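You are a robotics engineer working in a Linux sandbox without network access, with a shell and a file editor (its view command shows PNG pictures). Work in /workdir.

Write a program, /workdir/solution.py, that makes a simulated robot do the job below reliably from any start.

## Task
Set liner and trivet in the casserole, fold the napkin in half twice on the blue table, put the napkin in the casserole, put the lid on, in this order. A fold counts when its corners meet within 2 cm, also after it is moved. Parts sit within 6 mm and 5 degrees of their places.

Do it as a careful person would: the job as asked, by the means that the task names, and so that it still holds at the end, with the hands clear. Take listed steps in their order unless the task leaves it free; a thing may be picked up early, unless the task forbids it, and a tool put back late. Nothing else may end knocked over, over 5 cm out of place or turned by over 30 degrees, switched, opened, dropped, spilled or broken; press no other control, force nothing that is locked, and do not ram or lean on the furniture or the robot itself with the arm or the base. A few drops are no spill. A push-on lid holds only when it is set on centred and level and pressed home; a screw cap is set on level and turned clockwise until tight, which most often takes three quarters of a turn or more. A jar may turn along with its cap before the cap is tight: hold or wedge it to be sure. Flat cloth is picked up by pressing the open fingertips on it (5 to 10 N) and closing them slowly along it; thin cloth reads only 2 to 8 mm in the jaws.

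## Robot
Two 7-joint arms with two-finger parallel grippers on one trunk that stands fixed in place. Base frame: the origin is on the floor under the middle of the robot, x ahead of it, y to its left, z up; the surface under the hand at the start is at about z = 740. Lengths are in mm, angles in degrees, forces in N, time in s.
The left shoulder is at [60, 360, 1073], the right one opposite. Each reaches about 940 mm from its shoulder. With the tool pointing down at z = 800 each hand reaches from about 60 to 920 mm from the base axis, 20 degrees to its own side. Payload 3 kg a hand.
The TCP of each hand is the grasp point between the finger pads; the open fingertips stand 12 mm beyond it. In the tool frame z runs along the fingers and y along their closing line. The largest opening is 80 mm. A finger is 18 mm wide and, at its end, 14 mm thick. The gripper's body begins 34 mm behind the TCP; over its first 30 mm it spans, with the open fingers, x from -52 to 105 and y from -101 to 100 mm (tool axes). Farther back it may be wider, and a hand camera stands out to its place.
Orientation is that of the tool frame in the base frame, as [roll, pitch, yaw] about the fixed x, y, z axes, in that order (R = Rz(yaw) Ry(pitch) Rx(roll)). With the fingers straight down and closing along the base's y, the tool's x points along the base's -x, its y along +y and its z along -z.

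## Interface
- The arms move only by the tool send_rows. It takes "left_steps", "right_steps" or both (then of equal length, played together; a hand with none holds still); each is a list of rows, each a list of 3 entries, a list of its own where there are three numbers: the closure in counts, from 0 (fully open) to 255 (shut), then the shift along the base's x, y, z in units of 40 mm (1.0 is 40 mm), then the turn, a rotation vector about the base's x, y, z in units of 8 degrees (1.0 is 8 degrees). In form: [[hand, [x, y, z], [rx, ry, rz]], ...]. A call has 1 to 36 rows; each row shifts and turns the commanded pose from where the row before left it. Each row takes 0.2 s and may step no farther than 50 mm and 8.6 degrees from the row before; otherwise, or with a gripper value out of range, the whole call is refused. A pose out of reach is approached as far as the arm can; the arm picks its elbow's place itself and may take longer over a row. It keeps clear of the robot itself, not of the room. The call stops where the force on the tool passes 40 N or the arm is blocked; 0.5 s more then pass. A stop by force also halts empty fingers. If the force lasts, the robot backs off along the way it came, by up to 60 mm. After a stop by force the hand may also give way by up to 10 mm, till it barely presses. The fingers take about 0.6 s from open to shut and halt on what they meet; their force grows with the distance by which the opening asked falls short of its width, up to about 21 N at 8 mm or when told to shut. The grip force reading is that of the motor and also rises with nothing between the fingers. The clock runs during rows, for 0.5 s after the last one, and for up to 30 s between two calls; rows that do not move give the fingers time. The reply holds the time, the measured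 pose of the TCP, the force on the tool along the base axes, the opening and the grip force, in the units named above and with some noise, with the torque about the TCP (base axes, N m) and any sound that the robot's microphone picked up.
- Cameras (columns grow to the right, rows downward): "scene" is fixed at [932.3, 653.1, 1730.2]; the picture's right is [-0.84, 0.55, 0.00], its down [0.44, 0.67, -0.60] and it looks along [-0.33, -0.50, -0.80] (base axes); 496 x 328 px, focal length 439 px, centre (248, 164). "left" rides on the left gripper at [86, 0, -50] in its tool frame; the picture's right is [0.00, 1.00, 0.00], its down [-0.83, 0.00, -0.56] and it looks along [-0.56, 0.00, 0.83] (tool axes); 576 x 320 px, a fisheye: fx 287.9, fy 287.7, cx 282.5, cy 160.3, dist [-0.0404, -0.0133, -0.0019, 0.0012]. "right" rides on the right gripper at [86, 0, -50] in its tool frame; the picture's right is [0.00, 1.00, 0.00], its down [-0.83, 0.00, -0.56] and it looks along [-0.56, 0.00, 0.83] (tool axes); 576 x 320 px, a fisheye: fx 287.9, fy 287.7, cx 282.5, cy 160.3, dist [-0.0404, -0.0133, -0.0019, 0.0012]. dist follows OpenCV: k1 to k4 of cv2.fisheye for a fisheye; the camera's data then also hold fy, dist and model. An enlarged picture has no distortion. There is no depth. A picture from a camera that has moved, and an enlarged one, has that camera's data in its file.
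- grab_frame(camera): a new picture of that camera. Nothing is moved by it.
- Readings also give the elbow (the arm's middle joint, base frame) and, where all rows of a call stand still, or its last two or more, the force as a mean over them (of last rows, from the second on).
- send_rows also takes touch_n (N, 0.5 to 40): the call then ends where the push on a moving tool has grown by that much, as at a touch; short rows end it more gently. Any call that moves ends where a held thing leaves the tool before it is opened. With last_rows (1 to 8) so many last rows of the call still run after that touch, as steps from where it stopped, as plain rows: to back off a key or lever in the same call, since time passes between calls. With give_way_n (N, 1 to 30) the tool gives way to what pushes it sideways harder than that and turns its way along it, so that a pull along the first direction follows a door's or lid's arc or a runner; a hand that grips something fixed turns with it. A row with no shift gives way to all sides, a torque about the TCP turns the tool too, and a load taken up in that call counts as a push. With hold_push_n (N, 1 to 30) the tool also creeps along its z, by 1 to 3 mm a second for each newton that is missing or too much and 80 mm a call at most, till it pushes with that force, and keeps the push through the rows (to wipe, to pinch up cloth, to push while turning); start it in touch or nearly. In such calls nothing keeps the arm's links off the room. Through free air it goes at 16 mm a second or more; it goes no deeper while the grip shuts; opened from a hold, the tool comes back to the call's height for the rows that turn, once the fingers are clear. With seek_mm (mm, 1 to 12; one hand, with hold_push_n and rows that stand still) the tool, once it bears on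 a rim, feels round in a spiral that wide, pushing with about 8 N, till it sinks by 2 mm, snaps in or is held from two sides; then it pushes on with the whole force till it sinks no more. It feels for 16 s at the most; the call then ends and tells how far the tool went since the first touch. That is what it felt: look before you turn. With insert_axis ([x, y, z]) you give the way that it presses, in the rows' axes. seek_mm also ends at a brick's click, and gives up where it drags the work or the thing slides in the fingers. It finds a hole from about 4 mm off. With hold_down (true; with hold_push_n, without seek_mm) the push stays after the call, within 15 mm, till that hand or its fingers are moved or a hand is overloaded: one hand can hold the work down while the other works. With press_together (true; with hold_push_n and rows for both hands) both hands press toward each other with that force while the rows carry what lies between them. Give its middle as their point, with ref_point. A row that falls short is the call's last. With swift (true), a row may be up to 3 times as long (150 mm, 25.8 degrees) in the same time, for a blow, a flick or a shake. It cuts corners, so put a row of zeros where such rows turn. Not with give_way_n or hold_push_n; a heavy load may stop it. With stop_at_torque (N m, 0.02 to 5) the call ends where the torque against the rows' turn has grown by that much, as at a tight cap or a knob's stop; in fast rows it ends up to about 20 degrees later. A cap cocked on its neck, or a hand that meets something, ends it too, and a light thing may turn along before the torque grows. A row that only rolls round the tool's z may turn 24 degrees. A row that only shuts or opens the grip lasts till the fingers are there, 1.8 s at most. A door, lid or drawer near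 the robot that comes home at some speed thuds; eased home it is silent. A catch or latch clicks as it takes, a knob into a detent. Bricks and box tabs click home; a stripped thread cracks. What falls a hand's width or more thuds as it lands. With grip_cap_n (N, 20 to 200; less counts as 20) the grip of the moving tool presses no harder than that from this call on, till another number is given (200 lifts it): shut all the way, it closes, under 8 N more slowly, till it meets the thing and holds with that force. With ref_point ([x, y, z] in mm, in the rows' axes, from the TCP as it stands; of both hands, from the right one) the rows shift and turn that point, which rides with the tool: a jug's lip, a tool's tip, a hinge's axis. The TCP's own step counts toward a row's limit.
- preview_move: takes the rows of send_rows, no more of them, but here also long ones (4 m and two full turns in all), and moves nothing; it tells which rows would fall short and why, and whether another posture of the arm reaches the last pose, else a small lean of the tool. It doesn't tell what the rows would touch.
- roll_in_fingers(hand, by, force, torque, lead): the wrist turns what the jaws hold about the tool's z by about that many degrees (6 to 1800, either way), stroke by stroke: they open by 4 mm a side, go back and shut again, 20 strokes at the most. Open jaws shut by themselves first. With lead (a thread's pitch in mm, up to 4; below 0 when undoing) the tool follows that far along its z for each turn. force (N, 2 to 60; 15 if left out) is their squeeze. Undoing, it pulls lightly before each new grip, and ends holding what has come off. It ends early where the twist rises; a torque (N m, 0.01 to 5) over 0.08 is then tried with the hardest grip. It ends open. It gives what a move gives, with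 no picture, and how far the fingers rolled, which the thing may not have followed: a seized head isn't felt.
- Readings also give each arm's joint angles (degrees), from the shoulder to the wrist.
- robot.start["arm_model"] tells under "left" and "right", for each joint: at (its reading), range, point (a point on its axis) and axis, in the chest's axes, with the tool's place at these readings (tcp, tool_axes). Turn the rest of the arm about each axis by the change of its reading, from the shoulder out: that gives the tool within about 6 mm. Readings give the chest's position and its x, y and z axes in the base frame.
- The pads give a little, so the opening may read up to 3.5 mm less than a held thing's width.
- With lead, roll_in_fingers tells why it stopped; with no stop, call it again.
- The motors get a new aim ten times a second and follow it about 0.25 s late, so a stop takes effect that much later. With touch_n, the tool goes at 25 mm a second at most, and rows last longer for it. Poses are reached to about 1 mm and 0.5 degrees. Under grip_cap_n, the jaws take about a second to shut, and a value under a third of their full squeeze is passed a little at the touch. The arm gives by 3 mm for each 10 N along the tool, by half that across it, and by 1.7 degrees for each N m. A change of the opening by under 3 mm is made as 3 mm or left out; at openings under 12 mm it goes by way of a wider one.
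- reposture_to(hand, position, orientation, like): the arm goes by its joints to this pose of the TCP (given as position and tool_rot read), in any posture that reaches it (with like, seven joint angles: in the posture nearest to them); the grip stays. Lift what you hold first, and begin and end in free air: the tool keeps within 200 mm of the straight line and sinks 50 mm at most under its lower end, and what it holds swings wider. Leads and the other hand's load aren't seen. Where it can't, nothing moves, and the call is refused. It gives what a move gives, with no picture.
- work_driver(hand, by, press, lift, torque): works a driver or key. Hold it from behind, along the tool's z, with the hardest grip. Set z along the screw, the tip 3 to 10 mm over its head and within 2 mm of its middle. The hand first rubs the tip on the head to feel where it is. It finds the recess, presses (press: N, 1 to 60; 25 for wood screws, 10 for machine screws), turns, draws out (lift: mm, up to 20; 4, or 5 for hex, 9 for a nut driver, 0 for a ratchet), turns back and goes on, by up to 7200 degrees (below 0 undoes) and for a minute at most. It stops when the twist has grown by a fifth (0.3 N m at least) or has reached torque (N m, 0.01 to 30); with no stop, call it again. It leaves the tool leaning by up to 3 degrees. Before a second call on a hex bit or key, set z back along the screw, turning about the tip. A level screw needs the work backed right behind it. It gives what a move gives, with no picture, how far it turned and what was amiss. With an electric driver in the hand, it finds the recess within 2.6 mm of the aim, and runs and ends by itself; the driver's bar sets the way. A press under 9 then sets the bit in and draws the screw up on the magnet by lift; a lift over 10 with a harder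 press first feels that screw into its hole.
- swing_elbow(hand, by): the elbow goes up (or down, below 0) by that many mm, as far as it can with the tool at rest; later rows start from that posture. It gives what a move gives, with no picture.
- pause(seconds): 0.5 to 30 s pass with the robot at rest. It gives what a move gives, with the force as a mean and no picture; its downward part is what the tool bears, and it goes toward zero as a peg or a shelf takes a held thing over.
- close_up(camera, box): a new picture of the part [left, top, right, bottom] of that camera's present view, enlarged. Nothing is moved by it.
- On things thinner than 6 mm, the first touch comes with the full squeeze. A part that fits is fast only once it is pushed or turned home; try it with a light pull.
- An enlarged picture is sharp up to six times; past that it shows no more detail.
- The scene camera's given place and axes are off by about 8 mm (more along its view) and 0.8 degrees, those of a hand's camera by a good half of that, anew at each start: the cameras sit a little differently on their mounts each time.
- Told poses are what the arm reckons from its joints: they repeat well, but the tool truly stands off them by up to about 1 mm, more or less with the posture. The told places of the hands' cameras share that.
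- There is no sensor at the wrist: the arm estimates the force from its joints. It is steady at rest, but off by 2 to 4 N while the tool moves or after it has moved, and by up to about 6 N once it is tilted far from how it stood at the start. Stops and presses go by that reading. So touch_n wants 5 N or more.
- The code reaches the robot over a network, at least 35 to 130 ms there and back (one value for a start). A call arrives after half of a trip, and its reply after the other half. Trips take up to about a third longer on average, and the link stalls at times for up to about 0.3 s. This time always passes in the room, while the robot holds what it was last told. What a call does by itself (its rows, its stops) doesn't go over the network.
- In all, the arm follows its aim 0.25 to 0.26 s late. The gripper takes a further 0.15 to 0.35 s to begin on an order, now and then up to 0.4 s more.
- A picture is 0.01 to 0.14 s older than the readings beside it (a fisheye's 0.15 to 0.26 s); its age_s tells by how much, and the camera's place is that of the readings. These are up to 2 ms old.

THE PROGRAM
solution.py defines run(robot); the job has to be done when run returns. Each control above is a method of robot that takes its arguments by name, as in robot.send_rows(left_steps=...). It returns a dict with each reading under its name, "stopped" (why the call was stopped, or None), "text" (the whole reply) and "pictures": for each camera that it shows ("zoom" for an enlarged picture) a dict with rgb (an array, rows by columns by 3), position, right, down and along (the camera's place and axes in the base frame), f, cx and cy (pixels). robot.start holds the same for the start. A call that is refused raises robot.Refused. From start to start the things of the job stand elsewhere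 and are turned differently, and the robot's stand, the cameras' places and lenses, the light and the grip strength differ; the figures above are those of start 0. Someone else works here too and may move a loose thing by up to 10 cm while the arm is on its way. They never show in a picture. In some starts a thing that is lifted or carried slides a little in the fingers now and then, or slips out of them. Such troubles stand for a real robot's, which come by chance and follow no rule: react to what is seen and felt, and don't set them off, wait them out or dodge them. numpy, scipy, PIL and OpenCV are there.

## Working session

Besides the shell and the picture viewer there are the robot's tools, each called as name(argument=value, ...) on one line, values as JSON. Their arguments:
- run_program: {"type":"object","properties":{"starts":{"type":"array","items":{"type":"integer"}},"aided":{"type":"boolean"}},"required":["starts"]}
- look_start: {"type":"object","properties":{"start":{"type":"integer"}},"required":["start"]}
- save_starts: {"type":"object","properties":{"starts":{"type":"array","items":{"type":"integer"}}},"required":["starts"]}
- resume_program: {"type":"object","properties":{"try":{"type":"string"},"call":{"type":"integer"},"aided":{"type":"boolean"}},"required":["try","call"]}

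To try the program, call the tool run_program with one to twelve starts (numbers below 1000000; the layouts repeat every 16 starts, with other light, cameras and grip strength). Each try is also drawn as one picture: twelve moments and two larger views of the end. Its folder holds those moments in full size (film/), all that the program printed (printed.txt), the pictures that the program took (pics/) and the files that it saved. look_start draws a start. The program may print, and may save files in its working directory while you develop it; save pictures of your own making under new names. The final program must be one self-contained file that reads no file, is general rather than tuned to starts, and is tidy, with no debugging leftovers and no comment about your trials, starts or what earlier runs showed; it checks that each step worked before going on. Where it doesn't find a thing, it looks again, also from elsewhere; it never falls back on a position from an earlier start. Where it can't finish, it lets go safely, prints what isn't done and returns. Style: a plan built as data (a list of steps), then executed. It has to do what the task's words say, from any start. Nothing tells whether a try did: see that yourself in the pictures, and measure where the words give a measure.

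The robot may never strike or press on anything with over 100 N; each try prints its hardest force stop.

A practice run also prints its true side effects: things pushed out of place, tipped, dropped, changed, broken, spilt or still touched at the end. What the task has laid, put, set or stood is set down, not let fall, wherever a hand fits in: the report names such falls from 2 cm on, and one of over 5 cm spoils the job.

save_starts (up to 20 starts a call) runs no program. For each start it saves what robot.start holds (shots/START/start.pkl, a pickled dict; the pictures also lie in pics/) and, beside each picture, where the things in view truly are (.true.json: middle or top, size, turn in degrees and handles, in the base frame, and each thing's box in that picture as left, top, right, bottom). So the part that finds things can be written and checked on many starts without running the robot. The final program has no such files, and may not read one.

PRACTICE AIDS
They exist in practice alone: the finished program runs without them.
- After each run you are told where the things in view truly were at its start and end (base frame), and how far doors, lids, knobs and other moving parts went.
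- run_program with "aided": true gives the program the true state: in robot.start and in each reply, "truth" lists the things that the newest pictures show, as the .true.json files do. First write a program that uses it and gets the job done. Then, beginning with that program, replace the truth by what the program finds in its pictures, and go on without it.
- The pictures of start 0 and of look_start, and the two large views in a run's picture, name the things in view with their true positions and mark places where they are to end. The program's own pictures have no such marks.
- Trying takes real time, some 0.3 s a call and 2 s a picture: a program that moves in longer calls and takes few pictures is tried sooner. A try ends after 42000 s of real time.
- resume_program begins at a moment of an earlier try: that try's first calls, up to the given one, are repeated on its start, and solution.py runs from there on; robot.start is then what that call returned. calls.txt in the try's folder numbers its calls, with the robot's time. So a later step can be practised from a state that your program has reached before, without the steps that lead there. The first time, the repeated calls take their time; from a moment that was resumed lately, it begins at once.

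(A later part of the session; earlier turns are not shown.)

run_program(starts=[100,103,106,108,109,110,113,114,104,101,102,107], aided=true)

```text
start 100: the program ran to its end; ended at 410 s after 245 calls; force stops 0; side effects: none; picture: runs/039_start100/film.png
truly, at the start (base frame, mm): casserole middle [492.0, -195.0, 768.0], turned -94.0 degrees; steel liner middle [550.0, -504.0, 767.0], turned 64.0 degrees; steel trivet middle [501.0, 405.0, 750.0], turned -61.0 degrees; napkin middle [520.0, 88.0, 741.0], its own corners [[384.0, 208.0, 741.0], [405.0, -50.0, 743.0], [656.0, -33.0, 743.0], [642.0, 225.0, 742.0]], 100% lying open; blue table top [700.0, -50.0, 740.0], turned -90.0 degrees; casserole top [492.0, -195.0, 756.0], turned -94.0 degrees; casserole lid middle [867.0, 42.0, 763.0], turned 65.0 degrees
truly, at the end (base frame, mm): casserole middle [492.0, -195.0, 768.0], turned -94.0 degrees; steel liner middle [492.0, -195.0, 775.0], turned 67.0 degrees; steel trivet middle [493.0, -193.0, 762.0], turned -61.0 degrees; napkin middle [515.0, 134.0, 742.0], its own corners [[647.0, 203.0, 742.0], [464.0, 35.0, 741.0], [460.0, 1.0, 741.0], [644.0, 179.0, 743.0]], 52% lying open; blue table top [700.0, -50.0, 740.0], turned -90.0 degrees; casserole top [492.0, -195.0, 756.0], turned -94.0 degrees; casserole lid middle [867.0, 42.0, 763.0], turned 65.0 degrees
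set the trivet in the liner: stopped in row 6 (left hand): the held thing left the tool; the commanded pose is now the measured one
fold the napkin in half: the pinch did not gather all layers evenly
fold the napkin in half: the pinch did not gather all layers evenly
fold the napkin in half: the corners do not meet
fold the napkin in half: the napkin does not lie as it should for this fold
fold the napkin in half: the napkin does not lie as it should for this fold
fold the napkin in half: the napkin does not lie as it should for this fold
Not done: fold the napkin in half; fold the napkin in half again; put the napkin in the casserole; put the lid on

start 103: the program ran to its end; ended at 792 s after 402 calls; force stops 0; side effects: none; picture: runs/039_start103/film.png
truly, at the start (base frame, mm): casserole middle [624.0, -67.0, 768.0], turned -89.0 degrees; steel liner middle [652.0, -337.0, 767.0], turned -5.0 degrees; steel trivet middle [688.0, 542.0, 750.0], turned 50.0 degrees; napkin middle [620.0, 238.0, 741.0], its own corners [[484.0, 358.0, 741.0], [505.0, 100.0, 743.0], [756.0, 117.0, 743.0], [742.0, 375.0, 742.0]], 100% lying open; blue table top [800.0, 100.0, 740.0], turned -90.0 degrees; casserole top [624.0, -67.0, 756.0], turned -89.0 degrees; casserole lid middle [902.0, 143.0, 763.0], turned 88.0 degrees
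truly, at the end (base frame, mm): casserole middle [625.0, -67.0, 768.0], turned -90.0 degrees; blue table top [800.0, 100.0, 740.0], turned -90.0 degrees; casserole lid middle [623.0, -67.0, 817.0], turned 88.0 degrees
fold the napkin in half: the pinch did not gather all layers evenly
fold the napkin in half: the pinch did not gather all layers evenly
fold the napkin in half again: the pinch did not gather all layers evenly
fold the napkin in half again: the pinch did not gather all layers evenly
Done.

start 106: the program ran to its end; ended at 712 s after 355 calls; force stops 0; side effects: none; picture: runs/039_start106/film.png
truly, at the start (base frame, mm): casserole middle [542.0, -234.0, 768.0], turned -91.0 degrees; steel liner middle [536.0, -524.0, 767.0], turned 17.0 degrees; steel trivet middle [589.0, 376.0, 750.0], turned 124.0 degrees; napkin middle [559.0, 81.0, 741.0], its own corners [[430.0, 209.0, 741.0], [436.0, -50.0, 742.0], [688.0, -47.0, 743.0], [688.0, 211.0, 742.0]], 100% lying open; blue table top [750.0, -50.0, 740.0], turned -90.0 degrees; casserole top [542.0, -234.0, 756.0], turned -91.0 degrees; casserole lid middle [897.0, -172.0, 763.0], turned 137.0 degrees
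truly, at the end (base frame, mm): casserole middle [541.0, -234.0, 768.0], turned -91.0 degrees; steel liner middle [539.0, -235.0, 775.0], turned 18.0 degrees; steel trivet middle [539.0, -235.0, 762.0], turned 126.0 degrees; blue table top [750.0, -50.0, 740.0], turned -90.0 degrees; casserole lid middle [538.0, -236.0, 817.0], turned 136.0 degrees
fold the napkin in half: the pinch did not gather all layers evenly
fold the napkin in half: the pinch did not gather all layers evenly
fold the napkin in half again: the napkin has been moved
Done.

start 108: the program ran to its end; ended at 577 s after 304 calls; force stops 0; side effects: none; picture: runs/039_start108/film.png
truly, at the start (base frame, mm): casserole middle [582.0, -53.0, 768.0], turned -93.0 degrees; steel liner middle [595.0, -346.0, 767.0], turned -103.0 degrees; steel trivet middle [665.0, 528.0, 750.0], turned 135.0 degrees; napkin middle [494.0, 243.0, 741.0], its own corners [[365.0, 370.0, 741.0], [371.0, 112.0, 742.0], [623.0, 115.0, 743.0], [623.0, 373.0, 742.0]], 100% lying open; blue table top [700.0, 100.0, 740.0], turned -90.0 degrees; casserole top [582.0, -53.0, 756.0], turned -93.0 degrees; casserole lid middle [894.0, 166.0, 763.0], turned 124.0 degrees
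truly, at the end (base frame, mm): casserole middle [582.0, -53.0, 768.0], turned -93.0 degrees; blue table top [700.0, 100.0, 740.0], turned -90.0 degrees; casserole lid middle [581.0, -52.0, 817.0], turned 125.0 degrees
put the lid on: the lid has been moved
Done.

start 109: the program ran to its end; ended at 598 s after 302 calls; force stops 0; side effects: none; picture: runs/039_start109/film.png
truly, at the start (base frame, mm): casserole middle [542.0, -111.0, 768.0], turned -93.0 degrees; steel liner middle [550.0, -446.0, 767.0], turned -87.0 degrees; steel trivet middle [540.0, 488.0, 750.0], turned -117.0 degrees; napkin middle [483.0, 177.0, 741.0], its own corners [[342.0, 292.0, 741.0], [372.0, 35.0, 741.0], [622.0, 61.0, 743.0], [599.0, 318.0, 742.0]], 100% lying open; blue table top [700.0, 50.0, 740.0], turned -90.0 degrees; casserole top [542.0, -111.0, 756.0], turned -93.0 degrees; casserole lid middle [855.0, 178.0, 763.0], turned 23.0 degrees
truly, at the end (base frame, mm): casserole middle [541.0, -111.0, 768.0], turned -93.0 degrees; steel liner middle [539.0, -111.0, 775.0], turned -83.0 degrees; blue table top [700.0, 50.0, 740.0], turned -90.0 degrees; casserole lid middle [539.0, -110.0, 817.0], turned 23.0 degrees
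Done.

start 110: the program ran to its end; ended at 557 s after 291 calls; force stops 0; side effects: none; picture: runs/039_start110/film.png
truly, at the start (base frame, mm): casserole middle [563.0, -42.0, 768.0], turned -86.0 degrees; steel liner middle [593.0, -367.0, 767.0], turned 60.0 degrees; steel trivet middle [511.0, 587.0, 750.0], turned 79.0 degrees; napkin middle [545.0, 233.0, 741.0], its own corners [[408.0, 352.0, 741.0], [431.0, 94.0, 742.0], [682.0, 113.0, 743.0], [666.0, 371.0, 742.0]], 100% lying open; blue table top [750.0, 100.0, 740.0], turned -90.0 degrees; casserole top [563.0, -42.0, 756.0], turned -86.0 degrees; casserole lid middle [882.0, 107.0, 763.0], turned -92.0 degrees
truly, at the end (base frame, mm): casserole middle [563.0, -42.0, 768.0], turned -86.0 degrees; blue table top [750.0, 100.0, 740.0], turned -90.0 degrees; casserole lid middle [563.0, -42.0, 817.0], turned -93.0 degrees
Done.

start 113: the program ran to its end; ended at 552 s after 287 calls; force stops 0; side effects: none; picture: runs/039_start113/film.png
truly, at the start (base frame, mm): casserole middle [540.0, -216.0, 768.0], turned -106.0 degrees; steel liner middle [477.0, -517.0, 767.0], turned -87.0 degrees; steel trivet middle [647.0, 396.0, 750.0], turned 77.0 degrees; napkin middle [520.0, 88.0, 741.0], its own corners [[384.0, 208.0, 741.0], [405.0, -50.0, 743.0], [656.0, -33.0, 743.0], [642.0, 225.0, 742.0]], 100% lying open; blue table top [700.0, -50.0, 740.0], turned -90.0 degrees; casserole top [540.0, -216.0, 756.0], turned -106.0 degrees; casserole lid middle [857.0, 0.0, 763.0], turned 103.0 degrees
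truly, at the end (base frame, mm): casserole middle [539.0, -216.0, 768.0], turned -105.0 degrees; blue table top [700.0, -50.0, 740.0], turned -90.0 degrees; casserole lid middle [538.0, -216.0, 817.0], turned 103.0 degrees
Done.

start 114: the program ran to its end; ended at 776 s after 392 calls; force stops 0; side effects: none; picture: runs/039_start114/film.png
truly, at the start (base frame, mm): casserole middle [496.0, -159.0, 768.0], turned -91.0 degrees; steel liner middle [523.0, -466.0, 767.0], turned -34.0 degrees; steel trivet middle [578.0, 430.0, 750.0], turned -170.0 degrees; napkin middle [520.0, 138.0, 741.0], its own corners [[384.0, 258.0, 741.0], [405.0, 0.0, 743.0], [656.0, 17.0, 743.0], [642.0, 275.0, 742.0]], 100% lying open; blue table top [700.0, 0.0, 740.0], turned -90.0 degrees; casserole top [496.0, -159.0, 756.0], turned -91.0 degrees; casserole lid middle [844.0, 65.0, 763.0], turned 87.0 degrees
truly, at the end (base frame, mm): casserole middle [494.0, -159.0, 768.0], turned -91.0 degrees; steel liner middle [494.0, -158.0, 775.0], turned -38.0 degrees; steel trivet middle [494.0, -156.0, 762.0], turned -172.0 degrees; napkin middle [489.0, -153.0, 760.0], its own corners [[542.0, -220.0, 762.0], [538.0, -228.0, 763.0], [556.0, -213.0, 757.0], [509.0, -231.0, 760.0]], 28% lying open; blue table top [700.0, 0.0, 740.0], turned -90.0 degrees; casserole lid middle [495.0, -157.0, 817.0], turned 86.0 degrees
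fold the napkin in half: the pinch did not gather all layers evenly
fold the napkin in half: the pinch did not gather all layers evenly
fold the napkin in half again: the napkin has been moved
put the lid on: stopped in row 5 (left hand): the held thing left the tool; the commanded pose is now the measured one
Done.

start 104: the program ran to its end; ended at 559 s after 287 calls; force stops 0; side effects: none; picture: runs/039_start104/film.png
truly, at the start (base frame, mm): casserole middle [494.0, -245.0, 768.0], turned -91.0 degrees; steel liner middle [493.0, -565.0, 767.0], turned -121.0 degrees; steel trivet middle [643.0, 386.0, 750.0], turned 94.0 degrees; napkin middle [482.0, 34.0, 741.0], its own corners [[349.0, 157.0, 741.0], [363.0, -101.0, 742.0], [615.0, -90.0, 743.0], [607.0, 168.0, 742.0]], 100% lying open; blue table top [700.0, -100.0, 740.0], turned -90.0 degrees; casserole top [494.0, -245.0, 756.0], turned -91.0 degrees; casserole lid middle [822.0, 41.0, 763.0], turned 1.0 degrees
truly, at the end (base frame, mm): casserole middle [494.0, -245.0, 768.0], turned -91.0 degrees; steel liner middle [493.0, -243.0, 775.0], turned -122.0 degrees; napkin middle [491.0, -246.0, 758.0], its own corners [[530.0, -325.0, 760.0], [527.0, -322.0, 758.0], [524.0, -324.0, 757.0], [528.0, -325.0, 762.0]], 27% lying open; blue table top [700.0, -100.0, 740.0], turned -90.0 degrees; casserole lid middle [492.0, -242.0, 817.0], turned 1.0 degrees
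Done.

start 101: the program ran to its end; ended at 601 s after 319 calls; force stops 0; side effects: none; picture: runs/039_start101/film.png
truly, at the start (base frame, mm): casserole middle [504.0, -244.0, 768.0], turned 90.0 degrees; steel liner middle [544.0, -521.0, 767.0], turned -10.0 degrees; steel trivet middle [439.0, 422.0, 750.0], turned -20.0 degrees; napkin middle [520.0, 88.0, 741.0], its own corners [[384.0, 208.0, 741.0], [405.0, -50.0, 743.0], [656.0, -33.0, 743.0], [642.0, 225.0, 742.0]], 100% lying open; blue table top [700.0, -50.0, 740.0], turned -90.0 degrees; casserole top [504.0, -244.0, 756.0], turned 90.0 degrees; casserole lid middle [821.0, 22.0, 763.0], turned -107.0 degrees
truly, at the end (base frame, mm): casserole middle [503.0, -244.0, 768.0], turned 90.0 degrees; steel liner middle [502.0, -244.0, 775.0], turned -8.0 degrees; steel trivet middle [502.0, -243.0, 762.0], turned -23.0 degrees; napkin middle [496.0, -245.0, 758.0], its own corners [[532.0, -324.0, 760.0], [530.0, -322.0, 758.0], [528.0, -325.0, 757.0], [529.0, -325.0, 762.0]], 27% lying open; blue table top [700.0, -50.0, 740.0], turned -90.0 degrees; casserole lid middle [502.0, -243.0, 817.0], turned -106.0 degrees
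set the liner in the casserole: stopped in row 5 (right hand): the held thing left the tool; the commanded pose is now the measured one
Done.

start 102: the program ran to its end; ended at 583 s after 304 calls; force stops 0; side effects: none; picture: runs/039_start102/film.png
truly, at the start (base frame, mm): casserole middle [582.0, -172.0, 768.0], turned -90.0 degrees; steel liner middle [608.0, -474.0, 767.0], turned -161.0 degrees; steel trivet middle [627.0, 426.0, 750.0], turned 124.0 degrees; napkin middle [520.0, 138.0, 741.0], its own corners [[384.0, 258.0, 741.0], [405.0, 0.0, 743.0], [656.0, 17.0, 743.0], [642.0, 275.0, 742.0]], 100% lying open; blue table top [700.0, 0.0, 740.0], turned -90.0 degrees; casserole top [582.0, -172.0, 756.0], turned -90.0 degrees; casserole lid middle [879.0, 20.0, 763.0], turned -102.0 degrees
truly, at the end (base frame, mm): casserole middle [583.0, -172.0, 768.0], turned -89.0 degrees; steel liner middle [582.0, -170.0, 775.0], turned -157.0 degrees; steel trivet middle [583.0, -169.0, 762.0], turned 127.0 degrees; napkin middle [580.0, -171.0, 758.0], its own corners [[628.0, -244.0, 760.0], [627.0, -243.0, 758.0], [622.0, -246.0, 757.0], [626.0, -245.0, 761.0]], 27% lying open; blue table top [700.0, 0.0, 740.0], turned -90.0 degrees; casserole lid middle [583.0, -170.0, 817.0], turned -101.0 degrees
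Done.

start 107: the program ran to its end; ended at 672 s after 345 calls; force stops 0; side effects: none; picture: runs/039_start107/film.png
truly, at the start (base frame, mm): casserole middle [508.0, -188.0, 768.0], turned -93.0 degrees; steel liner middle [588.0, -511.0, 767.0], turned -61.0 degrees; steel trivet middle [541.0, 359.0, 750.0], turned 6.0 degrees; napkin middle [487.0, 113.0, 741.0], its own corners [[347.0, 228.0, 741.0], [376.0, -29.0, 742.0], [627.0, -3.0, 743.0], [604.0, 254.0, 742.0]], 100% lying open; blue table top [700.0, -50.0, 740.0], turned -90.0 degrees; casserole top [508.0, -188.0, 756.0], turned -93.0 degrees; casserole lid middle [828.0, -72.0, 763.0], turned -113.0 degrees
truly, at the end (base frame, mm): casserole middle [508.0, -188.0, 768.0], turned -93.0 degrees; steel liner middle [507.0, -187.0, 775.0], turned -61.0 degrees; steel trivet middle [508.0, -185.0, 762.0], turned 8.0 degrees; blue table top [700.0, -50.0, 740.0], turned -90.0 degrees; casserole lid middle [507.0, -187.0, 817.0], turned -113.0 degrees
fold the napkin in half: the pinch did not gather all layers evenly
fold the napkin in half: the pinch did not gather all layers evenly
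fold the napkin in half again: the napkin has been moved
Done.
```

```bash
cd /workdir/dev; for s in 100 103 106 107 114 108 109 110 113 104 101 102; do echo "== $s"; sed -n '/== fold the napkin in half$/,/== put the lid/p' /workdir/runs/039_start$s/log.txt | grep -E "extent|cloth|hang (top|laid)|!!|==|STOP|SHORT|scoop" | sed 's/^ *[0-9]* #[0-9]* *//; s/box \[[^]]*\] //; s/cloth \[[^]]*\] //; s/ top [0-9.]*$//; s/== .*/\n  ==/; s/extent/E/; s/line //; s/ z [0-9]* / /; s/ h \[.*//' | tr -s ' ' | sed 's/\[ /[/g; s/, /,/g; s/\. / /g' | tr '\n' '|' | sed 's/| ==/\n  /g'; echo; done | cut -c1-900
```

```text
== 100

  |93.7 256x253 own [[129,130],[-130,126],[-129,-126],[129,-128]] S 363|93.7 256x254 own [[129,130],[-131,127],[-130,-125],[128,-129]] S 364|E [120 131 47] w [37.8 38.5]|E [94 120 46] w [1.8 2 ] drawn [29 10 16 28]|!! trouble|88.5 256x253 own [[129,129],[-130,127],[-129,-125],[128,-128]] S 363|E [120 132 46] w [42 42.]|E [96 121 45] w [1.8 2 ] drawn [25 8 13 28]|!! trouble|85.0 256x252 own [[129,128],[-130,127],[-130,-126],[129,-128]] S 363|E [120 132 48] w [34.8 35.5]|E [101 123 44] w [2 1.5] drawn [28 6 14 22]|138.2 111x262 own [[-59,-137],[-34,110],[-54,138],[-73,-117]] S 275|!! trouble|138.2 111x262 own [[-59,-138],[-34,109],[-54,137],[-73,-118]] S 275|48.2 262x111 own [[137,-59],[-110,-34],[-138,-54],[117,-72]] S 275|!! trouble|138.4 111x263 own [[-59,-137],[-34,110],[-54,138],[-73,-117]] S 275|48.2 262x111 own [[138,-59],[-110,-34],[-138,-54],[118,-72]] S 275|!! trouble|138.2 111x2
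== 103

  |93.8 256x252 own [[130,129],[-129,125],[-129,-126],[130,-129]] S 363|93.6 257x253 own [[130,130],[-129,126],[-128,-126],[131,-130]] S 364|E [120 132 45] w [38.4 38.6]|E [94 120 45] w [2 1.8] drawn [29 11 16 30]|!! trouble|88.4 255x252 own [[129,128],[-130,127],[-128,-126],[130,-129]] S 364|E [120 132 46] w [41.9 41.7]|E [94 120 44] w [1.8 1.8] drawn [27 10 15 30]|!! trouble|85.3 255x252 own [[130,128],[-129,128],[-127,-126],[131,-128]] S 364|E [121 132 46] w [34.6 35 ]|E [96 110 30] w [1.8 1.7] drawn [24 24 13 28]|131.0 123x251 own [[-50,-137],[-60,122],[-62,131],[-62,-128]] S 269|
  |131.0 123x252 own [[-50,-137],[-60,122],[-62,132],[-62,-128]] S 269|E [128 140 19] w [41 40.7]|E [112 119 18] w [3.9 9.9] drawn [18 15 23 22]|!! trouble|130.7 123x252 own [[-61,-130],[-59,127],[-62,129],[-65,-124]] S 259|E [123 140 18] w [43.7 44 ]|E [104 118 12] w [2.7 9.9] drawn [20 20 20 19]|!! trouble|130.5 125x256 own [[-62,-131],[-61,127],[-63,128],[-65,-128]] S 259|E [124 140 19] w [37.7 38.1]|E [106 116 11] w [2.4 4.6] drawn [20 21 20 20]|99.2 127x127 own [[-62,-66],[-59,-62],[-61,-57],[-63,-63]] S 9|
  |99.3 129x129 own [[-62,-65],[-59,-62],[-61,-57],[-63,-63]] S 9|99.4 128x130 own [[-62,-66],[-60,-63],[-62,-58],[-65,-62]] S 9|scoop [2.5 4.8]|hang top S 15 v [-9,-5,4,-11]|hang laid S 8 v [-114,-112,-108,-114]|hang laid S 8 v [-115,-114,-109,-115]|hang laid S 8 v [-115,-113,-108,-114]|hang top S 10 v [-11,-8,-2,-11]|86.5 125x126 own [[-64,-65],[-62,-63],[-65,-58],[-63,-64]] S 8|
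  |
== 106

  |90.6 255x252 own [[130,129],[-129,126],[-129,-126],[129,-129]] S 363|90.6 256x252 own [[130,129],[-129,126],[-128,-125],[130,-130]] S 364|E [118 130 46] w [38.4 38.1]|E [94 120 44] w [1.8 1.8] drawn [27 6 14 28]|!! trouble|87.0 255x251 own [[130,128],[-128,126],[-128,-125],[130,-129]] S 363|E [118 132 46] w [42 42.]|E [96 120 44] w [1.8 1.8] drawn [27 8 14 28]|!! trouble|84.0 254x251 own [[131,128],[-128,127],[-128,-126],[130,-130]] S 363|E [118 132 46] w [35.4 34.8]|E [98 120 38] w [1.8 1.5] drawn [26 9 15 27]|133.3 113x255 own [[-55,-137],[-60,122],[-55,134],[-65,-125]] S 271|
  |133.6 112x256 own [[-56,-136],[-59,123],[-55,135],[-66,-124]] S 271|E [125 142 22] w [41.1 40.8]|!! trouble|133.1 113x255 own [[-54,-137],[-60,121],[-55,134],[-64,-125]] S 271|E [126 140 20] w [44.1 43.8]|E [104 114 15] w [2.1 3 ] drawn [24 18 23 26]|104.3 117x124 own [[-57,-65],[-56,-65],[-63,-54],[-70,-47]] S 23|
  |104.3 119x127 own [[-57,-66],[-56,-65],[-64,-55],[-70,-47]] S 23|scoop [3.3 3 ]|hang top S 28 v [-22,-18,-10,-20]|hang laid S 25 v [-110,-109,-108,-88]|hang laid S 24 v [-109,-108,-106,-88]|hang laid S 24 v [-109,-106,-105,-88]|hang top S 30 v [-20,-18,-13,-21]|69.1 121x124 own [[-54,-67],[-60,-65],[-62,-64],[-66,-47]] S 23|
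  |
== 107

  |95.7 256x252 own [[129,130],[-130,126],[-129,-126],[129,-129]] S 363|95.6 257x254 own [[129,130],[-131,127],[-129,-125],[130,-129]] S 365|E [119 132 45] w [38.2 38.5]|E [95 120 43] w [1.8 1.8] drawn [30 9 14 29]|!! trouble|92.3 256x252 own [[129,129],[-130,126],[-128,-126],[130,-128]] S 364|E [120 132 45] w [42.1 41.8]|E [96 120 44] w [1.8 1.8] drawn [27 8 12 29]|!! trouble|89.2 256x251 own [[129,128],[-130,126],[-128,-126],[129,-128]] S 363|E [119 132 45] w [34.6 34.6]|E [103 121 34] w [1.8 1.4] drawn [26 8 12 19]|136.5 112x260 own [[-59,-136],[-66,123],[-56,138],[-69,-121]] S 274|
  |136.5 112x260 own [[-59,-136],[-66,123],[-56,138],[-69,-121]] S 274|E [129 143 24] w [41 40.7]|!! trouble|136.5 113x260 own [[-59,-136],[-66,123],[-55,137],[-69,-121]] S 274|E [128 144 24] w [43.9 43.6]|E [108 125 7] w [2.2 2.9] drawn [21 16 20 18]|102.1 119x126 own [[-60,-67],[-62,-63],[-54,-68],[-70,-48]] S 27|
  |102.4 120x129 own [[-60,-67],[-62,-62],[-54,-68],[-70,-47]] S 27|scoop [2.9 4 ]|hang top S 61 v [-32,-27,-12,-20]|hang laid S 53 v [-112,-111,-118,-71]|hang laid S 52 v [-113,-113,-118,-73]|hang laid S 52 v [-113,-113,-119,-72]|hang top S 61 v [-34,-29,-21,-22]|75.1 121x126 own [[-65,-65],[-62,-64],[-56,-69],[-82,-25]] S 51|
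  |
== 114

  |93.6 256x253 own [[129,131],[-130,126],[-129,-126],[129,-128]] S 363|93.6 257x253 own [[129,130],[-131,127],[-129,-125],[130,-128]] S 364|E [118 130 46] w [38.4 37.8]|E [94 119 42] w [1.9 1.9] drawn [29 11 14 27]|!! trouble|90.7 255x253 own [[129,130],[-130,128],[-130,-125],[129,-127]] S 364|E [119 131 46] w [41.9 41.9]|E [94 119 43] w [1.9 1.9] drawn [26 10 12 28]|!! trouble|88.2 256x253 own [[128,129],[-130,127],[-129,-126],[129,-127]] S 363|E [120 132 46] w [34.7 35.6]|E [104 120 34] w [1.9 1.6] drawn [25 11 13 17]|138.6 125x249 own [[-59,-131],[-67,128],[-43,147],[-70,-110]] S 278|
  |138.7 124x250 own [[-60,-130],[-67,128],[-43,147],[-70,-110]] S 278|E [119 146 26] w [40.9 40.9]|!! trouble|139.6 125x249 own [[-60,-131],[-67,129],[-42,147],[-71,-111]] S 279|E [121 144 26] w [44 44.]|E [102 124 15] w [2.5 3.1] drawn [21 23 27 26]|101.4 126x122 own [[-59,-63],[-65,-60],[-50,-68],[-73,-32]] S 43|
  |101.2 127x124 own [[-58,-63],[-64,-61],[-49,-69],[-73,-33]] S 43|scoop [3.7 2.8]|hang top S 57 v [-24,-21,-5,-16]|hang laid S 52 v [-108,-106,-120,-76]|hang laid S 52 v [-107,-105,-120,-76]|hang laid S 52 v [-108,-106,-121,-77]|hang top S 57 v [-22,-21,-8,-16]|79.3 124x122 own [[-57,-64],[-66,-62],[-48,-76],[-74,-34]] S 50|
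  |
== 108

  |90.5 255x253 own [[128,129],[-130,125],[-129,-127],[129,-129]] S 363|90.5 256x253 own [[129,129],[-130,125],[-129,-127],[129,-130]] S 364|E [118 130 46] w [37.8 38.4]|E [108 108 44] w [1.9 1.9] drawn [23 20 17 12]|135.8 124x257 own [[-61,-130],[-59,130],[-65,128],[-65,-130]] S 260|
  |135.6 124x257 own [[-60,-130],[-59,130],[-65,129],[-64,-130]] S 260|E [124 132 20] w [41 41.]|E [106 110 13] w [5.1 4.5] drawn [19 22 20 23]|98.0 126x128 own [[-61,-66],[-55,-63],[-61,-57],[-64,-64]] S 10|
  |98.0 129x130 own [[-61,-66],[-56,-63],[-62,-57],[-65,-63]] S 10|scoop [2.6 3.5]|hang top S 14 v [-5,-2,0,-14]|hang laid S 7 v [-109,-108,-104,-110]|hang laid S 6 v [-109,-108,-104,-109]|hang laid S 7 v [-110,-108,-104,-110]|hang top S 12 v [-7,-5,-2,-14]|86.2 126x125 own [[-65,-65],[-63,-64],[-67,-60],[-65,-63]] S 6|
  |
== 109

  |95.7 256x253 own [[128,129],[-131,125],[-130,-126],[128,-129]] S 363|95.7 257x254 own [[129,129],[-130,126],[-129,-126],[130,-129]] S 364|E [120 130 45] w [38.1 38.1]|E [106 106 43] w [1.8 1.8] drawn [24 25 18 13]|135.1 125x258 own [[-61,-129],[-58,130],[-65,129],[-65,-129]] S 260|
  |135.4 125x258 own [[-61,-129],[-58,130],[-65,129],[-66,-129]] S 260|E [128 134 20] w [40.9 41.6]|E [109 111 10] w [3.5 3.5] drawn [17 23 16 23]|98.1 127x128 own [[-61,-65],[-57,-58],[-64,-54],[-63,-64]] S 12|
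  |98.3 130x130 own [[-61,-65],[-58,-58],[-65,-54],[-64,-64]] S 12|scoop [2.4 3.8]|hang top S 8 v [-10,-4,-4,-10]|hang laid S 5 v [-104,-102,-101,-104]|hang laid S 5 v [-104,-103,-102,-105]|hang laid S 6 v [-105,-103,-101,-105]|hang top S 8 v [-12,-9,-8,-15]|79.2 126x126 own [[-65,-65],[-62,-63],[-66,-61],[-65,-64]] S 5|
  |
== 110

  |94.3 255x254 own [[129,129],[-130,126],[-129,-126],[129,-129]] S 364|94.2 257x253 own [[129,129],[-131,126],[-129,-126],[129,-130]] S 365|E [120 129 45] w [37.6 37.7]|E [108 106 42] w [1.8 2 ] drawn [25 23 18 12]|135.5 125x257 own [[-60,-129],[-56,130],[-64,129],[-64,-129]] S 259|
  |135.5 125x257 own [[-61,-129],[-57,130],[-65,129],[-65,-129]] S 259|E [127 132 19] w [40.7 41 ]|E [108 111 11] w [4.3 3.9] drawn [18 22 18 22]|99.0 127x128 own [[-62,-65],[-56,-62],[-64,-56],[-64,-64]] S 9|
  |99.1 129x130 own [[-62,-65],[-56,-62],[-64,-56],[-64,-64]] S 9|scoop [2.6 3.8]|hang top S 13 v [-5,-4,-1,-14]|hang laid S 6 v [-108,-108,-106,-108]|hang laid S 6 v [-110,-109,-107,-110]|hang laid S 6 v [-109,-109,-106,-109]|hang top S 13 v [-6,-5,0,-12]|86.4 126x125 own [[-65,-64],[-61,-63],[-63,-61],[-66,-63]] S 6|
  |
== 113

  |93.8 255x252 own [[129,129],[-130,125],[-129,-126],[129,-129]] S 363|93.6 255x252 own [[130,130],[-130,125],[-127,-126],[131,-130]] S 364|E [122 130 44] w [38.3 38.3]|E [108 108 40] w [1.7 1.7] drawn [26 24 17 14]|135.3 125x257 own [[-57,-129],[-55,130],[-63,129],[-63,-129]] S 259|
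  |135.2 125x257 own [[-58,-130],[-55,129],[-63,129],[-63,-130]] S 259|E [130 135 17] w [40.9 40.9]|E [110 113 14] w [2.3 3.6] drawn [18 21 18 22]|100.0 127x128 own [[-59,-64],[-54,-62],[-62,-56],[-63,-65]] S 10|
  |100.3 130x130 own [[-60,-64],[-55,-62],[-63,-55],[-64,-64]] S 10|scoop [2.6 3.3]|hang top S 15 v [0,2,3,-9]|hang laid S 7 v [-106,-105,-101,-106]|hang laid S 7 v [-107,-106,-102,-105]|hang laid S 7 v [-108,-108,-103,-107]|hang top S 11 v [-5,-3,0,-8]|72.0 126x125 own [[-64,-63],[-61,-62],[-65,-57],[-66,-63]] S 7|
  |
== 104

  |92.4 255x253 own [[128,129],[-130,126],[-130,-126],[128,-129]] S 363|92.4 257x253 own [[129,130],[-130,125],[-129,-127],[130,-130]] S 364|E [119 130 46] w [38.4 37.8]|E [108 108 44] w [1.7 1.7] drawn [24 23 17 11]|135.5 125x258 own [[-61,-128],[-56,130],[-64,129],[-64,-129]] S 260|
  |135.5 125x258 own [[-61,-128],[-56,130],[-64,129],[-64,-129]] S 260|E [126 136 21] w [40.9 40.9]|E [106 110 10] w [3.6 3.1] drawn [18 25 20 25]|98.9 127x128 own [[-63,-64],[-57,-62],[-64,-58],[-65,-64]] S 8|
  |99.0 128x130 own [[-63,-64],[-58,-62],[-65,-58],[-65,-64]] S 8|scoop [2.2 3.1]|hang top S 16 v [-6,-4,0,-15]|hang laid S 6 v [-109,-106,-104,-108]|hang laid S 7 v [-109,-106,-103,-108]|hang laid S 7 v [-109,-105,-103,-108]|hang top S 13 v [-10,-5,-2,-14]|SHORT right row 1 (row 1: joint 5,6 at its end (1 is at the shoulder); short by 4.0 mm and 1.0 degrees) [320,480,1080] [401,-315,898] [-25,-50,0,160,0,70,-25] [6,8,-7,137,-164,-33,96]|70.1 125x126 own [[-64,-65],[-62,-61],[-65,-59],[-65,-63]] S 7|
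  |
== 101

  |93.7 256x252 own [[129,129],[-130,124],[-129,-127],[129,-130]] S 363|E [120 131 44] w [38.4 38.5]|E [108 108 41] w [1.8 1.9] drawn [24 21 16 13]|135.0 124x256 own [[-59,-129],[-55,130],[-64,129],[-64,-130]] S 260|
  |134.9 124x256 own [[-59,-129],[-55,130],[-64,129],[-64,-130]] S 260|E [127 138 20] w [40.8 40.6]|E [98 112 16] w [3.9 3 ] drawn [30 22 33 23]|93.6 125x125 own [[-61,-64],[-56,-59],[-62,-56],[-66,-61]] S 11|
  |93.3 128x127 own [[-60,-64],[-55,-59],[-62,-56],[-65,-61]] S 11|scoop [2.9 3.6]|hang top S 14 v [-10,-4,-3,-14]|hang laid S 5 v [-104,-102,-100,-101]|hang laid S 6 v [-104,-101,-100,-100]|hang laid S 6 v [-104,-101,-100,-100]|hang top S 13 v [-14,-9,-8,-18]|68.4 124x125 own [[-62,-65],[-61,-62],[-64,-61],[-65,-63]] S 6|
  |
== 102

  |93.9 256x254 own [[130,129],[-129,125],[-129,-126],[130,-130]] S 363|93.7 257x253 own [[129,129],[-129,125],[-128,-126],[130,-130]] S 364|E [120 131 44] w [38.2 38.2]|E [108 108 41] w [1.8 1.8] drawn [23 22 17 12]|135.5 125x258 own [[-60,-130],[-57,130],[-64,129],[-64,-129]] S 260|
  |135.4 125x257 own [[-59,-131],[-57,130],[-64,129],[-63,-129]] S 260|E [127 133 18] w [40.5 41 ]|E [110 110 10] w [3.5 4.2] drawn [18 23 17 23]|98.1 127x128 own [[-59,-65],[-54,-62],[-61,-57],[-63,-65]] S 10|
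  |98.5 129x131 own [[-60,-65],[-55,-62],[-62,-57],[-64,-64]] S 10|scoop [2.2 4.2]|hang top S 13 v [-8,-5,-1,-14]|hang laid S 6 v [-109,-107,-104,-109]|hang laid S 7 v [-109,-107,-103,-108]|hang laid S 6 v [-107,-107,-103,-108]|hang top S 9 v [-9,-7,-4,-12]|77.2 125x126 own [[-64,-66],[-63,-64],[-67,-60],[-65,-64]] S 7|
  |
```

```bash
cd /workdir/dev; for r in 031 033 034; do echo "-- $r"; for d in $(ls -dv /workdir/runs/${r}_start*); do echo -n "${d##*start}: "; sed -n '/in half again/,/== put the nap/p' $d/log.txt | grep -E "drawn|variant|regrasp|release|!!| S [0-9]{1,2} " | sed 's/^ *[0-9]* #[0-9]* *//; s/cloth.* S /S/; s/ top.*//; s/extent//; s/drawn/d/; s/release/r/; s/trouble//' | tr -s ' ' | sed 's/\[ /[/g; s/ \]/]/g; s/\. / /g' | tr '\n' '|' | cut -c1-420; echo; done; done; grep -l regrasp /workdir/runs/*/solution.py | head -3; diff src_034/d_job.py src_038/d_job.py | head -5
```

```text
-- 031
0: r [4.3 3.1]|S46|

1: r [3.2 3.1]|S27|

2: r [3.7 3.1]|S23|

3: r [3.3 10.4]|S58|

8: r [3.6 3.1]|S43|

9: r [3.2 3.2]|S14|

10: r [2.9 2.6]|S68|

11: r [2.4 3.2]|S17|

12: r [2.2 3.1]|S31|

13: r [2.9 3.1]|S26|

14: r [2 2.4]|!! |!! |!! |!! |!! |!! |!! |!! |

15: r [2.4 2.]|S70|

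-- 033
0: regrasp right variant 0| [119 114 13] w [2.6 1.9] d [9 9 21 18]| [107 108 6] w [2.6 2.9] d [20 18 33 33]|r [2.6 2.9]|S46|

1: regrasp right variant 1| [110 112 11] w [2.2 2.7] d [21 18 21 19]| [86 92 12] w [2.2 3.1] d [49 43 50 52]|r [2.2 3.1]|S25|

2: regrasp right variant 0| [116 112 10] w [2 2.] d [10 16 21 20]| [106 102 6] w [2 2.7] d [21 25 35 34]|r [2 2.7]|S25|

3: regrasp right variant 0| [110 110 14] w [3 3.3] d [20 18 18 19]| [97 98 6] w [3 3.3] d [33 34 33 35]|r [3 3.3]|S11|

4: regrasp right variant 1| [107 108 9] w [2.8 2.4] d [20 23 21 22]| [92 88 11] w [2.8 3.2] d [42 45 52 48]|r [2.8 3.2]|S22|

5: 
6: regrasp right variant 1| [118 120 10] w [1.6 2.] d [6 8 18 22]| [96 96 6] w [1.6 3.1] d [37 37 52 52]|r [1.6 3.1]|S28|

7: regrasp right variant 1| [116 116 14] w [2.3 2.] d [11 10 20 20]| [94 96 4] w [2.3 3.1] d [35 37 50 51]|r [2.3 3.1]|S29|

10: regrasp right variant 1| [114 114 14] w [2.2 2.2] d [14 10 23 20]| [98 95 8] w [2.2 3.2] d [37 31 52 45]|r [2.2 3.2]|S29|

11: regrasp right variant 0| [118 116 16] w [5.2 2.] d [9 9 20 18]| [108 106 6] w [4.8 2.8] d [20 20 33 33]|r [2.4 2.8]|S25|

13: regrasp right variant 0| [107 111 10] w [2.6 2.4] d [21 20 23 21]| [96 92 14] w [2.6 3.1] d [35 41 50 53]|r [2.6 3.1]|S27|

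15: regrasp right variant 0| [117 118 14] w [2.2 2.] d [11 9 21 20]| [107 108 5] w [2.2 2.7] d [21 20 33 34]|r [2.2 2.8]|S25|

-- 034
0: variant 22 10|!! |variant 44 10| [99 112 15] w [8.6 2.9] d [32 16 32 16]|!! |variant 47 10| [105 102 9] w [9.6 9.1] d [12 20 21 25]|!! |variant 40 15| [109 114 10] w [2.6 3.4] d [15 15 20 18]|r [2.6 3.4]|S35|

1: variant 44 10| [108 107 10] w [2 2.3] d [18 23 22 23]|!! |variant 47 10| [108 96 10] w [2.3 2.9] d [16 26 20 30]|r [2.3 2.9]|S27|

2: variant 40 15| [118 114 12] w [2 2.] d [11 13 21 34]|!! |variant 22 10|!! |variant 44 10| [102 120 10] w [2.4 8.8] d [24 17 24 16]|!! |variant 47 10| [100 109 11] w [2.4 2.4] d [22 26 29 28]|!! |

3: variant 47 10| [106 113 14] w [4.4 8.9] d [20 16 31 18]|!! |variant 40 15| [104 109 10] w [2.6 3.] d [22 19 22 20]|r [2.6 2.6]|S9|

4: variant 44 10| [114 116 14] w [2.4 2.] d [11 9 21 19]|!! |variant 47 10| [98 116 19] w [2.4 3.2] d [27 16 36 17]|!! |variant 40 15| [109 121 18] w [2.4 2.] d [11 10 16 17]|!! |variant 22 10|!! |

6: variant 40 15| [116 117 14] w [2.3 2.] d [8 9 20 18]|!! |variant 22 10| [126 128 16] w [1.2 0.] d [-3 5 2 5]|!! |variant 44 10| [104 105 18] w [2.3 2.7] d [17 26 29 30]|r [2.3 2.7]|S26|

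7: variant 44 10| [110 111 10] w [2.5 2.9] d [19 20 19 20]|r [2.5 2.9]|S12|

8: variant 47 10| [105 110 8] w [2.2 3.1] d [24 22 25 22]|r [2.2 3.1]|S11|

9: variant 47 10| [110 113 10] w [2.4 2.7] d [20 18 21 18]|r [2.4 2.7]|S13|

10: variant 40 15| [110 112 8] w [2.6 2.6] d [20 18 22 19]|r [2.6 2.6]|S19|

11: 
15: variant 22 10|!! |variant 44 10| [110 114 9] w [2.5 3.4] d [18 16 19 16]|r [2.5 3.4]|S11|

/workdir/runs/033_start0/solution.py
/workdir/runs/033_start1/solution.py
/workdir/runs/033_start10/solution.py
28c28
< LINER_IN = Setting(LINER, CASSEROLE, TABLE_Z + 62, LINER, rim_grips(180, -90, 0, 108.5, 11), 33, (1, 6), 12, 25)
---
> LINER_IN = Setting(LINER, CASSEROLE, TABLE_Z + 62, LINER, rim_grips(180, -90, 0, 108.5, 10), 33, (1, 6), 12, 25)
30c30
```

```bash
cd /workdir/dev; for r in 033 034 029; do echo "-- $r"; for d in $(ls -dv /workdir/runs/${r}_start*); do echo -n "${d##*start}: "; sed -n '/in half again/,/== put the nap/p' $d/log.txt | grep -E "drawn|cloth|extent" | head -3 | sed 's/^ *[0-9]* #[0-9]* *//; s/cloth.*line//; s/extent//; s/drawn/d/; s/release/r/; s/trouble//' | tr -s ' ' | sed 's/\[ /[/g; s/ \]/]/g; s/\. / /g' | tr '\n' '|' | cut -c1-420; echo; done; done; grep -n "FIRST_END\|FIRST_FOLD =\|SECOND_PINCH =" /workdir/runs/033_start0/solution.py /workdir/runs/034_start0/solution.py | cut -c1-200
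```

```text
-- 033
0:  135.0 125x257 box [-64 62 -129 129.] own [[-59,-130],[-58,128],[-63,129],[-64,-129]] S 259 top 13.0| [132 130 18] w [40.1 39.6]| [119 114 13] w [2.6 1.9] d [9 9 21 18]|

1:  135.0 126x258 box [-64 62 -129 130.] own [[-61,-129],[-58,130],[-64,130],[-64,-129]] S 259 top 12.0| [131 128 20] w [40 39.8]| [110 112 11] w [2.2 2.7] d [21 18 21 19]|

2:  135.0 125x257 box [-64 63 -129 129.] own [[-59,-129],[-58,130],[-64,129],[-63,-129]] S 259 top 12.0| [130 132 18] w [40.1 39.4]| [116 112 10] w [2 2.] d [10 16 21 20]|

3:  134.9 125x257 box [-64 62 -128 130.] own [[-57,-130],[-57,129],[-63,130],[-64,-128]] S 260 top 14.0| [128 130 18] w [40 39.6]| [110 110 14] w [3 3.3] d [20 18 18 19]|

4:  134.7 124x256 box [-65 62 -130 129.] own [[-59,-131],[-57,129],[-64,129],[-65,-130]] S 260 top 13.0| [126 130 22] w [40 39.6]| [107 108 9] w [2.8 2.4] d [20 23 21 22]|

5: 
6:  135.4 125x256 box [-65 62 -129 129.] own [[-59,-130],[-59,130],[-64,129],[-65,-129]] S 260 top 13.0| [129 132 19] w [39.8 39.8]| [118 120 10] w [1.6 2.] d [6 8 18 22]|

7:  135.1 124x257 box [-65 60 -129 130.] own [[-60,-129],[-57,130],[-64,130],[-65,-129]] S 260 top 13.0| [130 132 20] w [40 39.6]| [116 116 14] w [2.3 2.] d [11 10 20 20]|

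10:  134.9 125x256 box [-63 63 -130 128.] own [[-58,-131],[-56,128],[-63,128],[-62,-130]] S 260 top 13.0| [134 129 20] w [40 39.7]| [114 114 14] w [2.2 2.2] d [14 10 23 20]|

11:  135.5 125x257 box [-65 61 -128 130.] own [[-60,-129],[-58,131],[-64,130],[-65,-128]] S 260 top 13.0| [129 130 20] w [40 39.6]| [118 116 16] w [5.2 2.] d [9 9 20 18]|

13:  135.8 124x255 box [-66 62 -129 129.] own [[-63,-130],[-58,129],[-63,129],[-66,-129]] S 259 top 13.0| [132 131 20] w [39.6 39.8]| [107 111 10] w [2.6 2.4] d [21 20 23 21]|

15:  134.6 125x257 box [-65 62 -129 130.] own [[-62,-130],[-61,129],[-64,130],[-65,-129]] S 260 top 11.0| [131 134 20] w [40 40.]| [117 118 14] w [2.2 2.] d [11 9 21 20]|

-- 034
0:  135.4 125x256 box [-64 63 -129 129.] own [[-60,-129],[-57,130],[-64,129],[-63,-129]] S 260 top 12.0| [132 128 19] w [22.3 22.3]| 135.4 126x252 box [-64 65 -127 127.] own [[-63,-127],[-58,129],[-63,127],[-64,-127]] S 256 top 13.0|

1:  135.2 125x258 box [-64 62 -129 129.] own [[-59,-129],[-58,130],[-64,129],[-64,-129]] S 260 top 13.0| [130 129 20] w [43.9 43.9]| [108 107 10] w [2 2.3] d [18 23 22 23]|

2:  135.1 125x256 box [-64 64 -130 129.] own [[-60,-131],[-62,129],[-64,129],[-63,-130]] S 260 top 12.0| [134 132 18] w [40.1 39.8]| [118 114 12] w [2 2.] d [11 13 21 34]|

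3:  134.8 125x256 box [-64 64 -129 131.] own [[-58,-130],[-60,127],[-64,131],[-63,-129]] S 261 top 13.0| [126 130 20] w [47 46.6]| [106 113 14] w [4.4 8.9] d [20 16 31 18]|

4:  134.9 125x257 box [-64 62 -130 128.] own [[-60,-130],[-57,130],[-64,128],[-64,-130]] S 260 top 13.0| [128 131 21] w [44 43.6]| [114 116 14] w [2.4 2.] d [11 9 21 19]|

6:  135.3 124x257 box [-64 62 -129 129.] own [[-60,-129],[-57,130],[-64,129],[-64,-129]] S 260 top 13.0| [130 130 20] w [40.2 40.2]| [116 117 14] w [2.3 2.] d [8 9 20 18]|

7:  135.4 124x257 box [-65 61 -128 130.] own [[-59,-128],[-57,131],[-64,130],[-65,-128]] S 260 top 13.0| [130 132 20] w [43.9 43.6]| [110 111 10] w [2.5 2.9] d [19 20 19 20]|

8:  135.2 126x256 box [-64 62 -129 129.] own [[-60,-130],[-57,129],[-64,129],[-64,-129]] S 260 top 12.0| [128 130 20] w [46.8 46.9]| [105 110 8] w [2.2 3.1] d [24 22 25 22]|

9:  135.2 125x257 box [-64 62 -130 128.] own [[-58,-130],[-58,130],[-64,128],[-64,-130]] S 260 top 13.0| [131 130 19] w [47 46.7]| [110 113 10] w [2.4 2.7] d [20 18 21 18]|

10:  134.9 125x258 box [-63 63 -130 129.] own [[-56,-130],[-56,129],[-63,129],[-63,-130]] S 260 top 13.0| [130 132 20] w [40 40.]| [110 112 8] w [2.6 2.6] d [20 18 22 19]|

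11: 
15:  134.8 125x256 box [-66 62 -130 128.] own [[-61,-130],[-62,128],[-66,128],[-65,-130]] S 259 top 12.0| [129 134 22] w [21.6 21.8]| 133.5 125x255 box [-65 62 -129 127.] own [[-62,-128],[-61,126],[-64,126],[-65,-128]] S 255 top 10.0|

-- 029
0:  135.2 125x256 box [-64 63 -129 130.] own [[-61,-130],[-59,129],[-64,130],[-64,-129]] S 260 top 11.0| 134.9 125x255 box [-64 64 -129 129.] own [[-63,-129],[-60,129],[-64,129],[-64,-129]] S 258 top 10.0| 132.2 126x253 box [-64 64 -128 129.] own [[-62,-128],[-59,130],[-64,129],[-64,-126]] S 258 top 11.0|

1:  135.0 126x257 box [-64 62 -130 130.] own [[-59,-129],[-56,131],[-64,130],[-64,-130]] S 260 top 13.0| 131.4 126x254 box [-65 64 -127 128.] own [[-64,-125],[-59,130],[-65,128],[-65,-127]] S 258 top 12.0| 130.5 124x251 box [-66 65 -126 127.] own [[-62,-123],[-64,125],[-66,127],[-63,-122]] S 250 top 9.0|

2:  135.2 124x256 box [-63 63 -130 129.] own [[-60,-128],[-53,131],[-63,129],[-63,-130]] S 261 top 14.0| 134.8 125x253 box [-65 64 -127 126.] own [[-62,-126],[-56,130],[-64,126],[-65,-126]] S 256 top 14.0| 129.8 126x251 box [-64 65 -127 128.] own [[-62,-128],[-60,130],[-64,128],[-63,-127]] S 257 top 12.0|

3:  134.5 125x256 box [-64 63 -129 130.] own [[-60,-130],[-58,130],[-64,130],[-63,-129]] S 260 top 12.0| 134.6 125x256 box [-63 63 -129 130.] own [[-60,-130],[-58,130],[-63,130],[-63,-129]] S 260 top 12.0| 134.5 126x256 box [-64 63 -129 130.] own [[-60,-130],[-59,130],[-64,130],[-63,-129]] S 260 top 12.0|

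6:  134.9 125x256 box [-64 62 -129 130.] own [[-60,-129],[-57,130],[-64,130],[-64,-129]] S 260 top 12.0| 134.6 124x255 box [-65 63 -129 128.] own [[-62,-129],[-59,129],[-64,128],[-65,-129]] S 258 top 10.0| 134.2 125x254 box [-65 64 -128 128.] own [[-63,-128],[-60,129],[-64,128],[-65,-128]] S 257 top 11.0|

7:  135.5 125x258 box [-65 61 -129 129.] own [[-61,-129],[-58,130],[-65,129],[-65,-129]] S 260 top 13.0| 79.7 128x129 box [-64 65 -65 63.] own [[-61,-66],[-57,-65],[-64,-52],[-64,-65]] S 15 top 22.0|

8:  134.7 125x256 box [-64 62 -129 129.] own [[-60,-130],[-56,129],[-64,129],[-64,-129]] S 260 top 13.0| 131.3 122x250 box [-66 67 -126 124.] own [[-69,-103],[-47,135],[-66,123],[-59,-126]] S 260 top 13.0| 75.8 126x126 box [-64 64 -65 63.] own [[-66,-57],[-34,-73],[-58,-54],[-64,-63]] S 36 top 19.0|

9: 
11:  135.2 125x258 box [-65 62 -128 130.] own [[-63,-128],[-57,132],[-63,130],[-65,-128]] S 260 top 13.0| 80.1 128x128 box [-66 65 -64 62.] own [[-65,-64],[-62,-55],[-68,-51],[-66,-64]] S 14 top 22.0|

12:  135.1 125x257 box [-64 63 -131 129.] own [[-60,-130],[-57,129],[-64,129],[-63,-131]] S 260 top 13.0| 135.1 124x256 box [-63 63 -130 129.] own [[-60,-130],[-57,130],[-63,129],[-63,-130]] S 260 top 13.0| 80.7 126x128 box [-64 65 -65 64.] own [[-62,-65],[-59,-62],[-67,-53],[-64,-65]] S 13 top 21.0|

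13:  135.6 125x256 box [-67 62 -128 131.] own [[-62,-129],[-57,131],[-64,131],[-67,-128]] S 260 top 13.0| 82.1 126x128 box [-66 64 -65 61.] own [[-62,-66],[-57,-65],[-67,-53],[-66,-65]] S 15 top 22.0|

15:  135.0 125x257 box [-65 61 -129 129.] own [[-61,-129],[-57,130],[-64,129],[-65,-129]] S 260 top 13.0| 77.2 128x126 box [-65 65 -64 63.] own [[-62,-64],[-60,-52],[-67,-49],[-65,-64]] S 17 top 26.0|

/workdir/runs/033_start0/solution.py:839:SECOND_PINCH = Pair(0, 0, TOUCH_Z, 135, 100, 8)
/workdir/runs/033_start0/solution.py:840:FIRST_END = Pair(0, 0, TOUCH_Z + 5, 45, 166).shifted(45)
/workdir/runs/033_start0/solution.py:842:FIRST_FOLD = Fold((260, 260), FIRST_PINCH, 38, 8, {'left': 1.2, 'right': 1.2},
/workdir/runs/033_start0/solution.py:843:                  [FIRST_END.shifted(-155, 120), FIRST_END], 10,
/workdir/runs/033_start0/solution.py:844:                  rectangle(FIRST_END.line, 262, 112, 66), SECOND_PINCH)
/workdir/runs/033_start0/solution.py:1209:        end = FIRST_END.shifted(up=7, tilt=22); fold = fold._replace(way=[end.shifted(-155, 120), end])
/workdir/runs/034_start0/solution.py:851:SECOND_PINCH = Pair(0, 0, TOUCH_Z, 135, 100, 8)
/workdir/runs/034_start0/solution.py:852:FIRST_END = Pair(0, 0, TOUCH_Z + 5, 45, 166).shifted(45)
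/workdir/runs/034_start0/solution.py:854:FIRST_FOLD = Fold((260, 260), FIRST_PINCH, 38, 8, {'left': 1.2, 'right': 1.2},
/workdir/runs/034_start0/solution.py:855:                  [FIRST_END.shifted(-155, 120), FIRST_END], 10,
/workdir/runs/034_start0/solution.py:856:                  rectangle(FIRST_END.line, 262, 112, 66), SECOND_PINCH)
/workdir/runs/034_start0/solution.py:1206:        end = FIRST_END.shifted(up=7, tilt=22); fold = fold._replace(way=[end.shifted(-155, 120), end])
```

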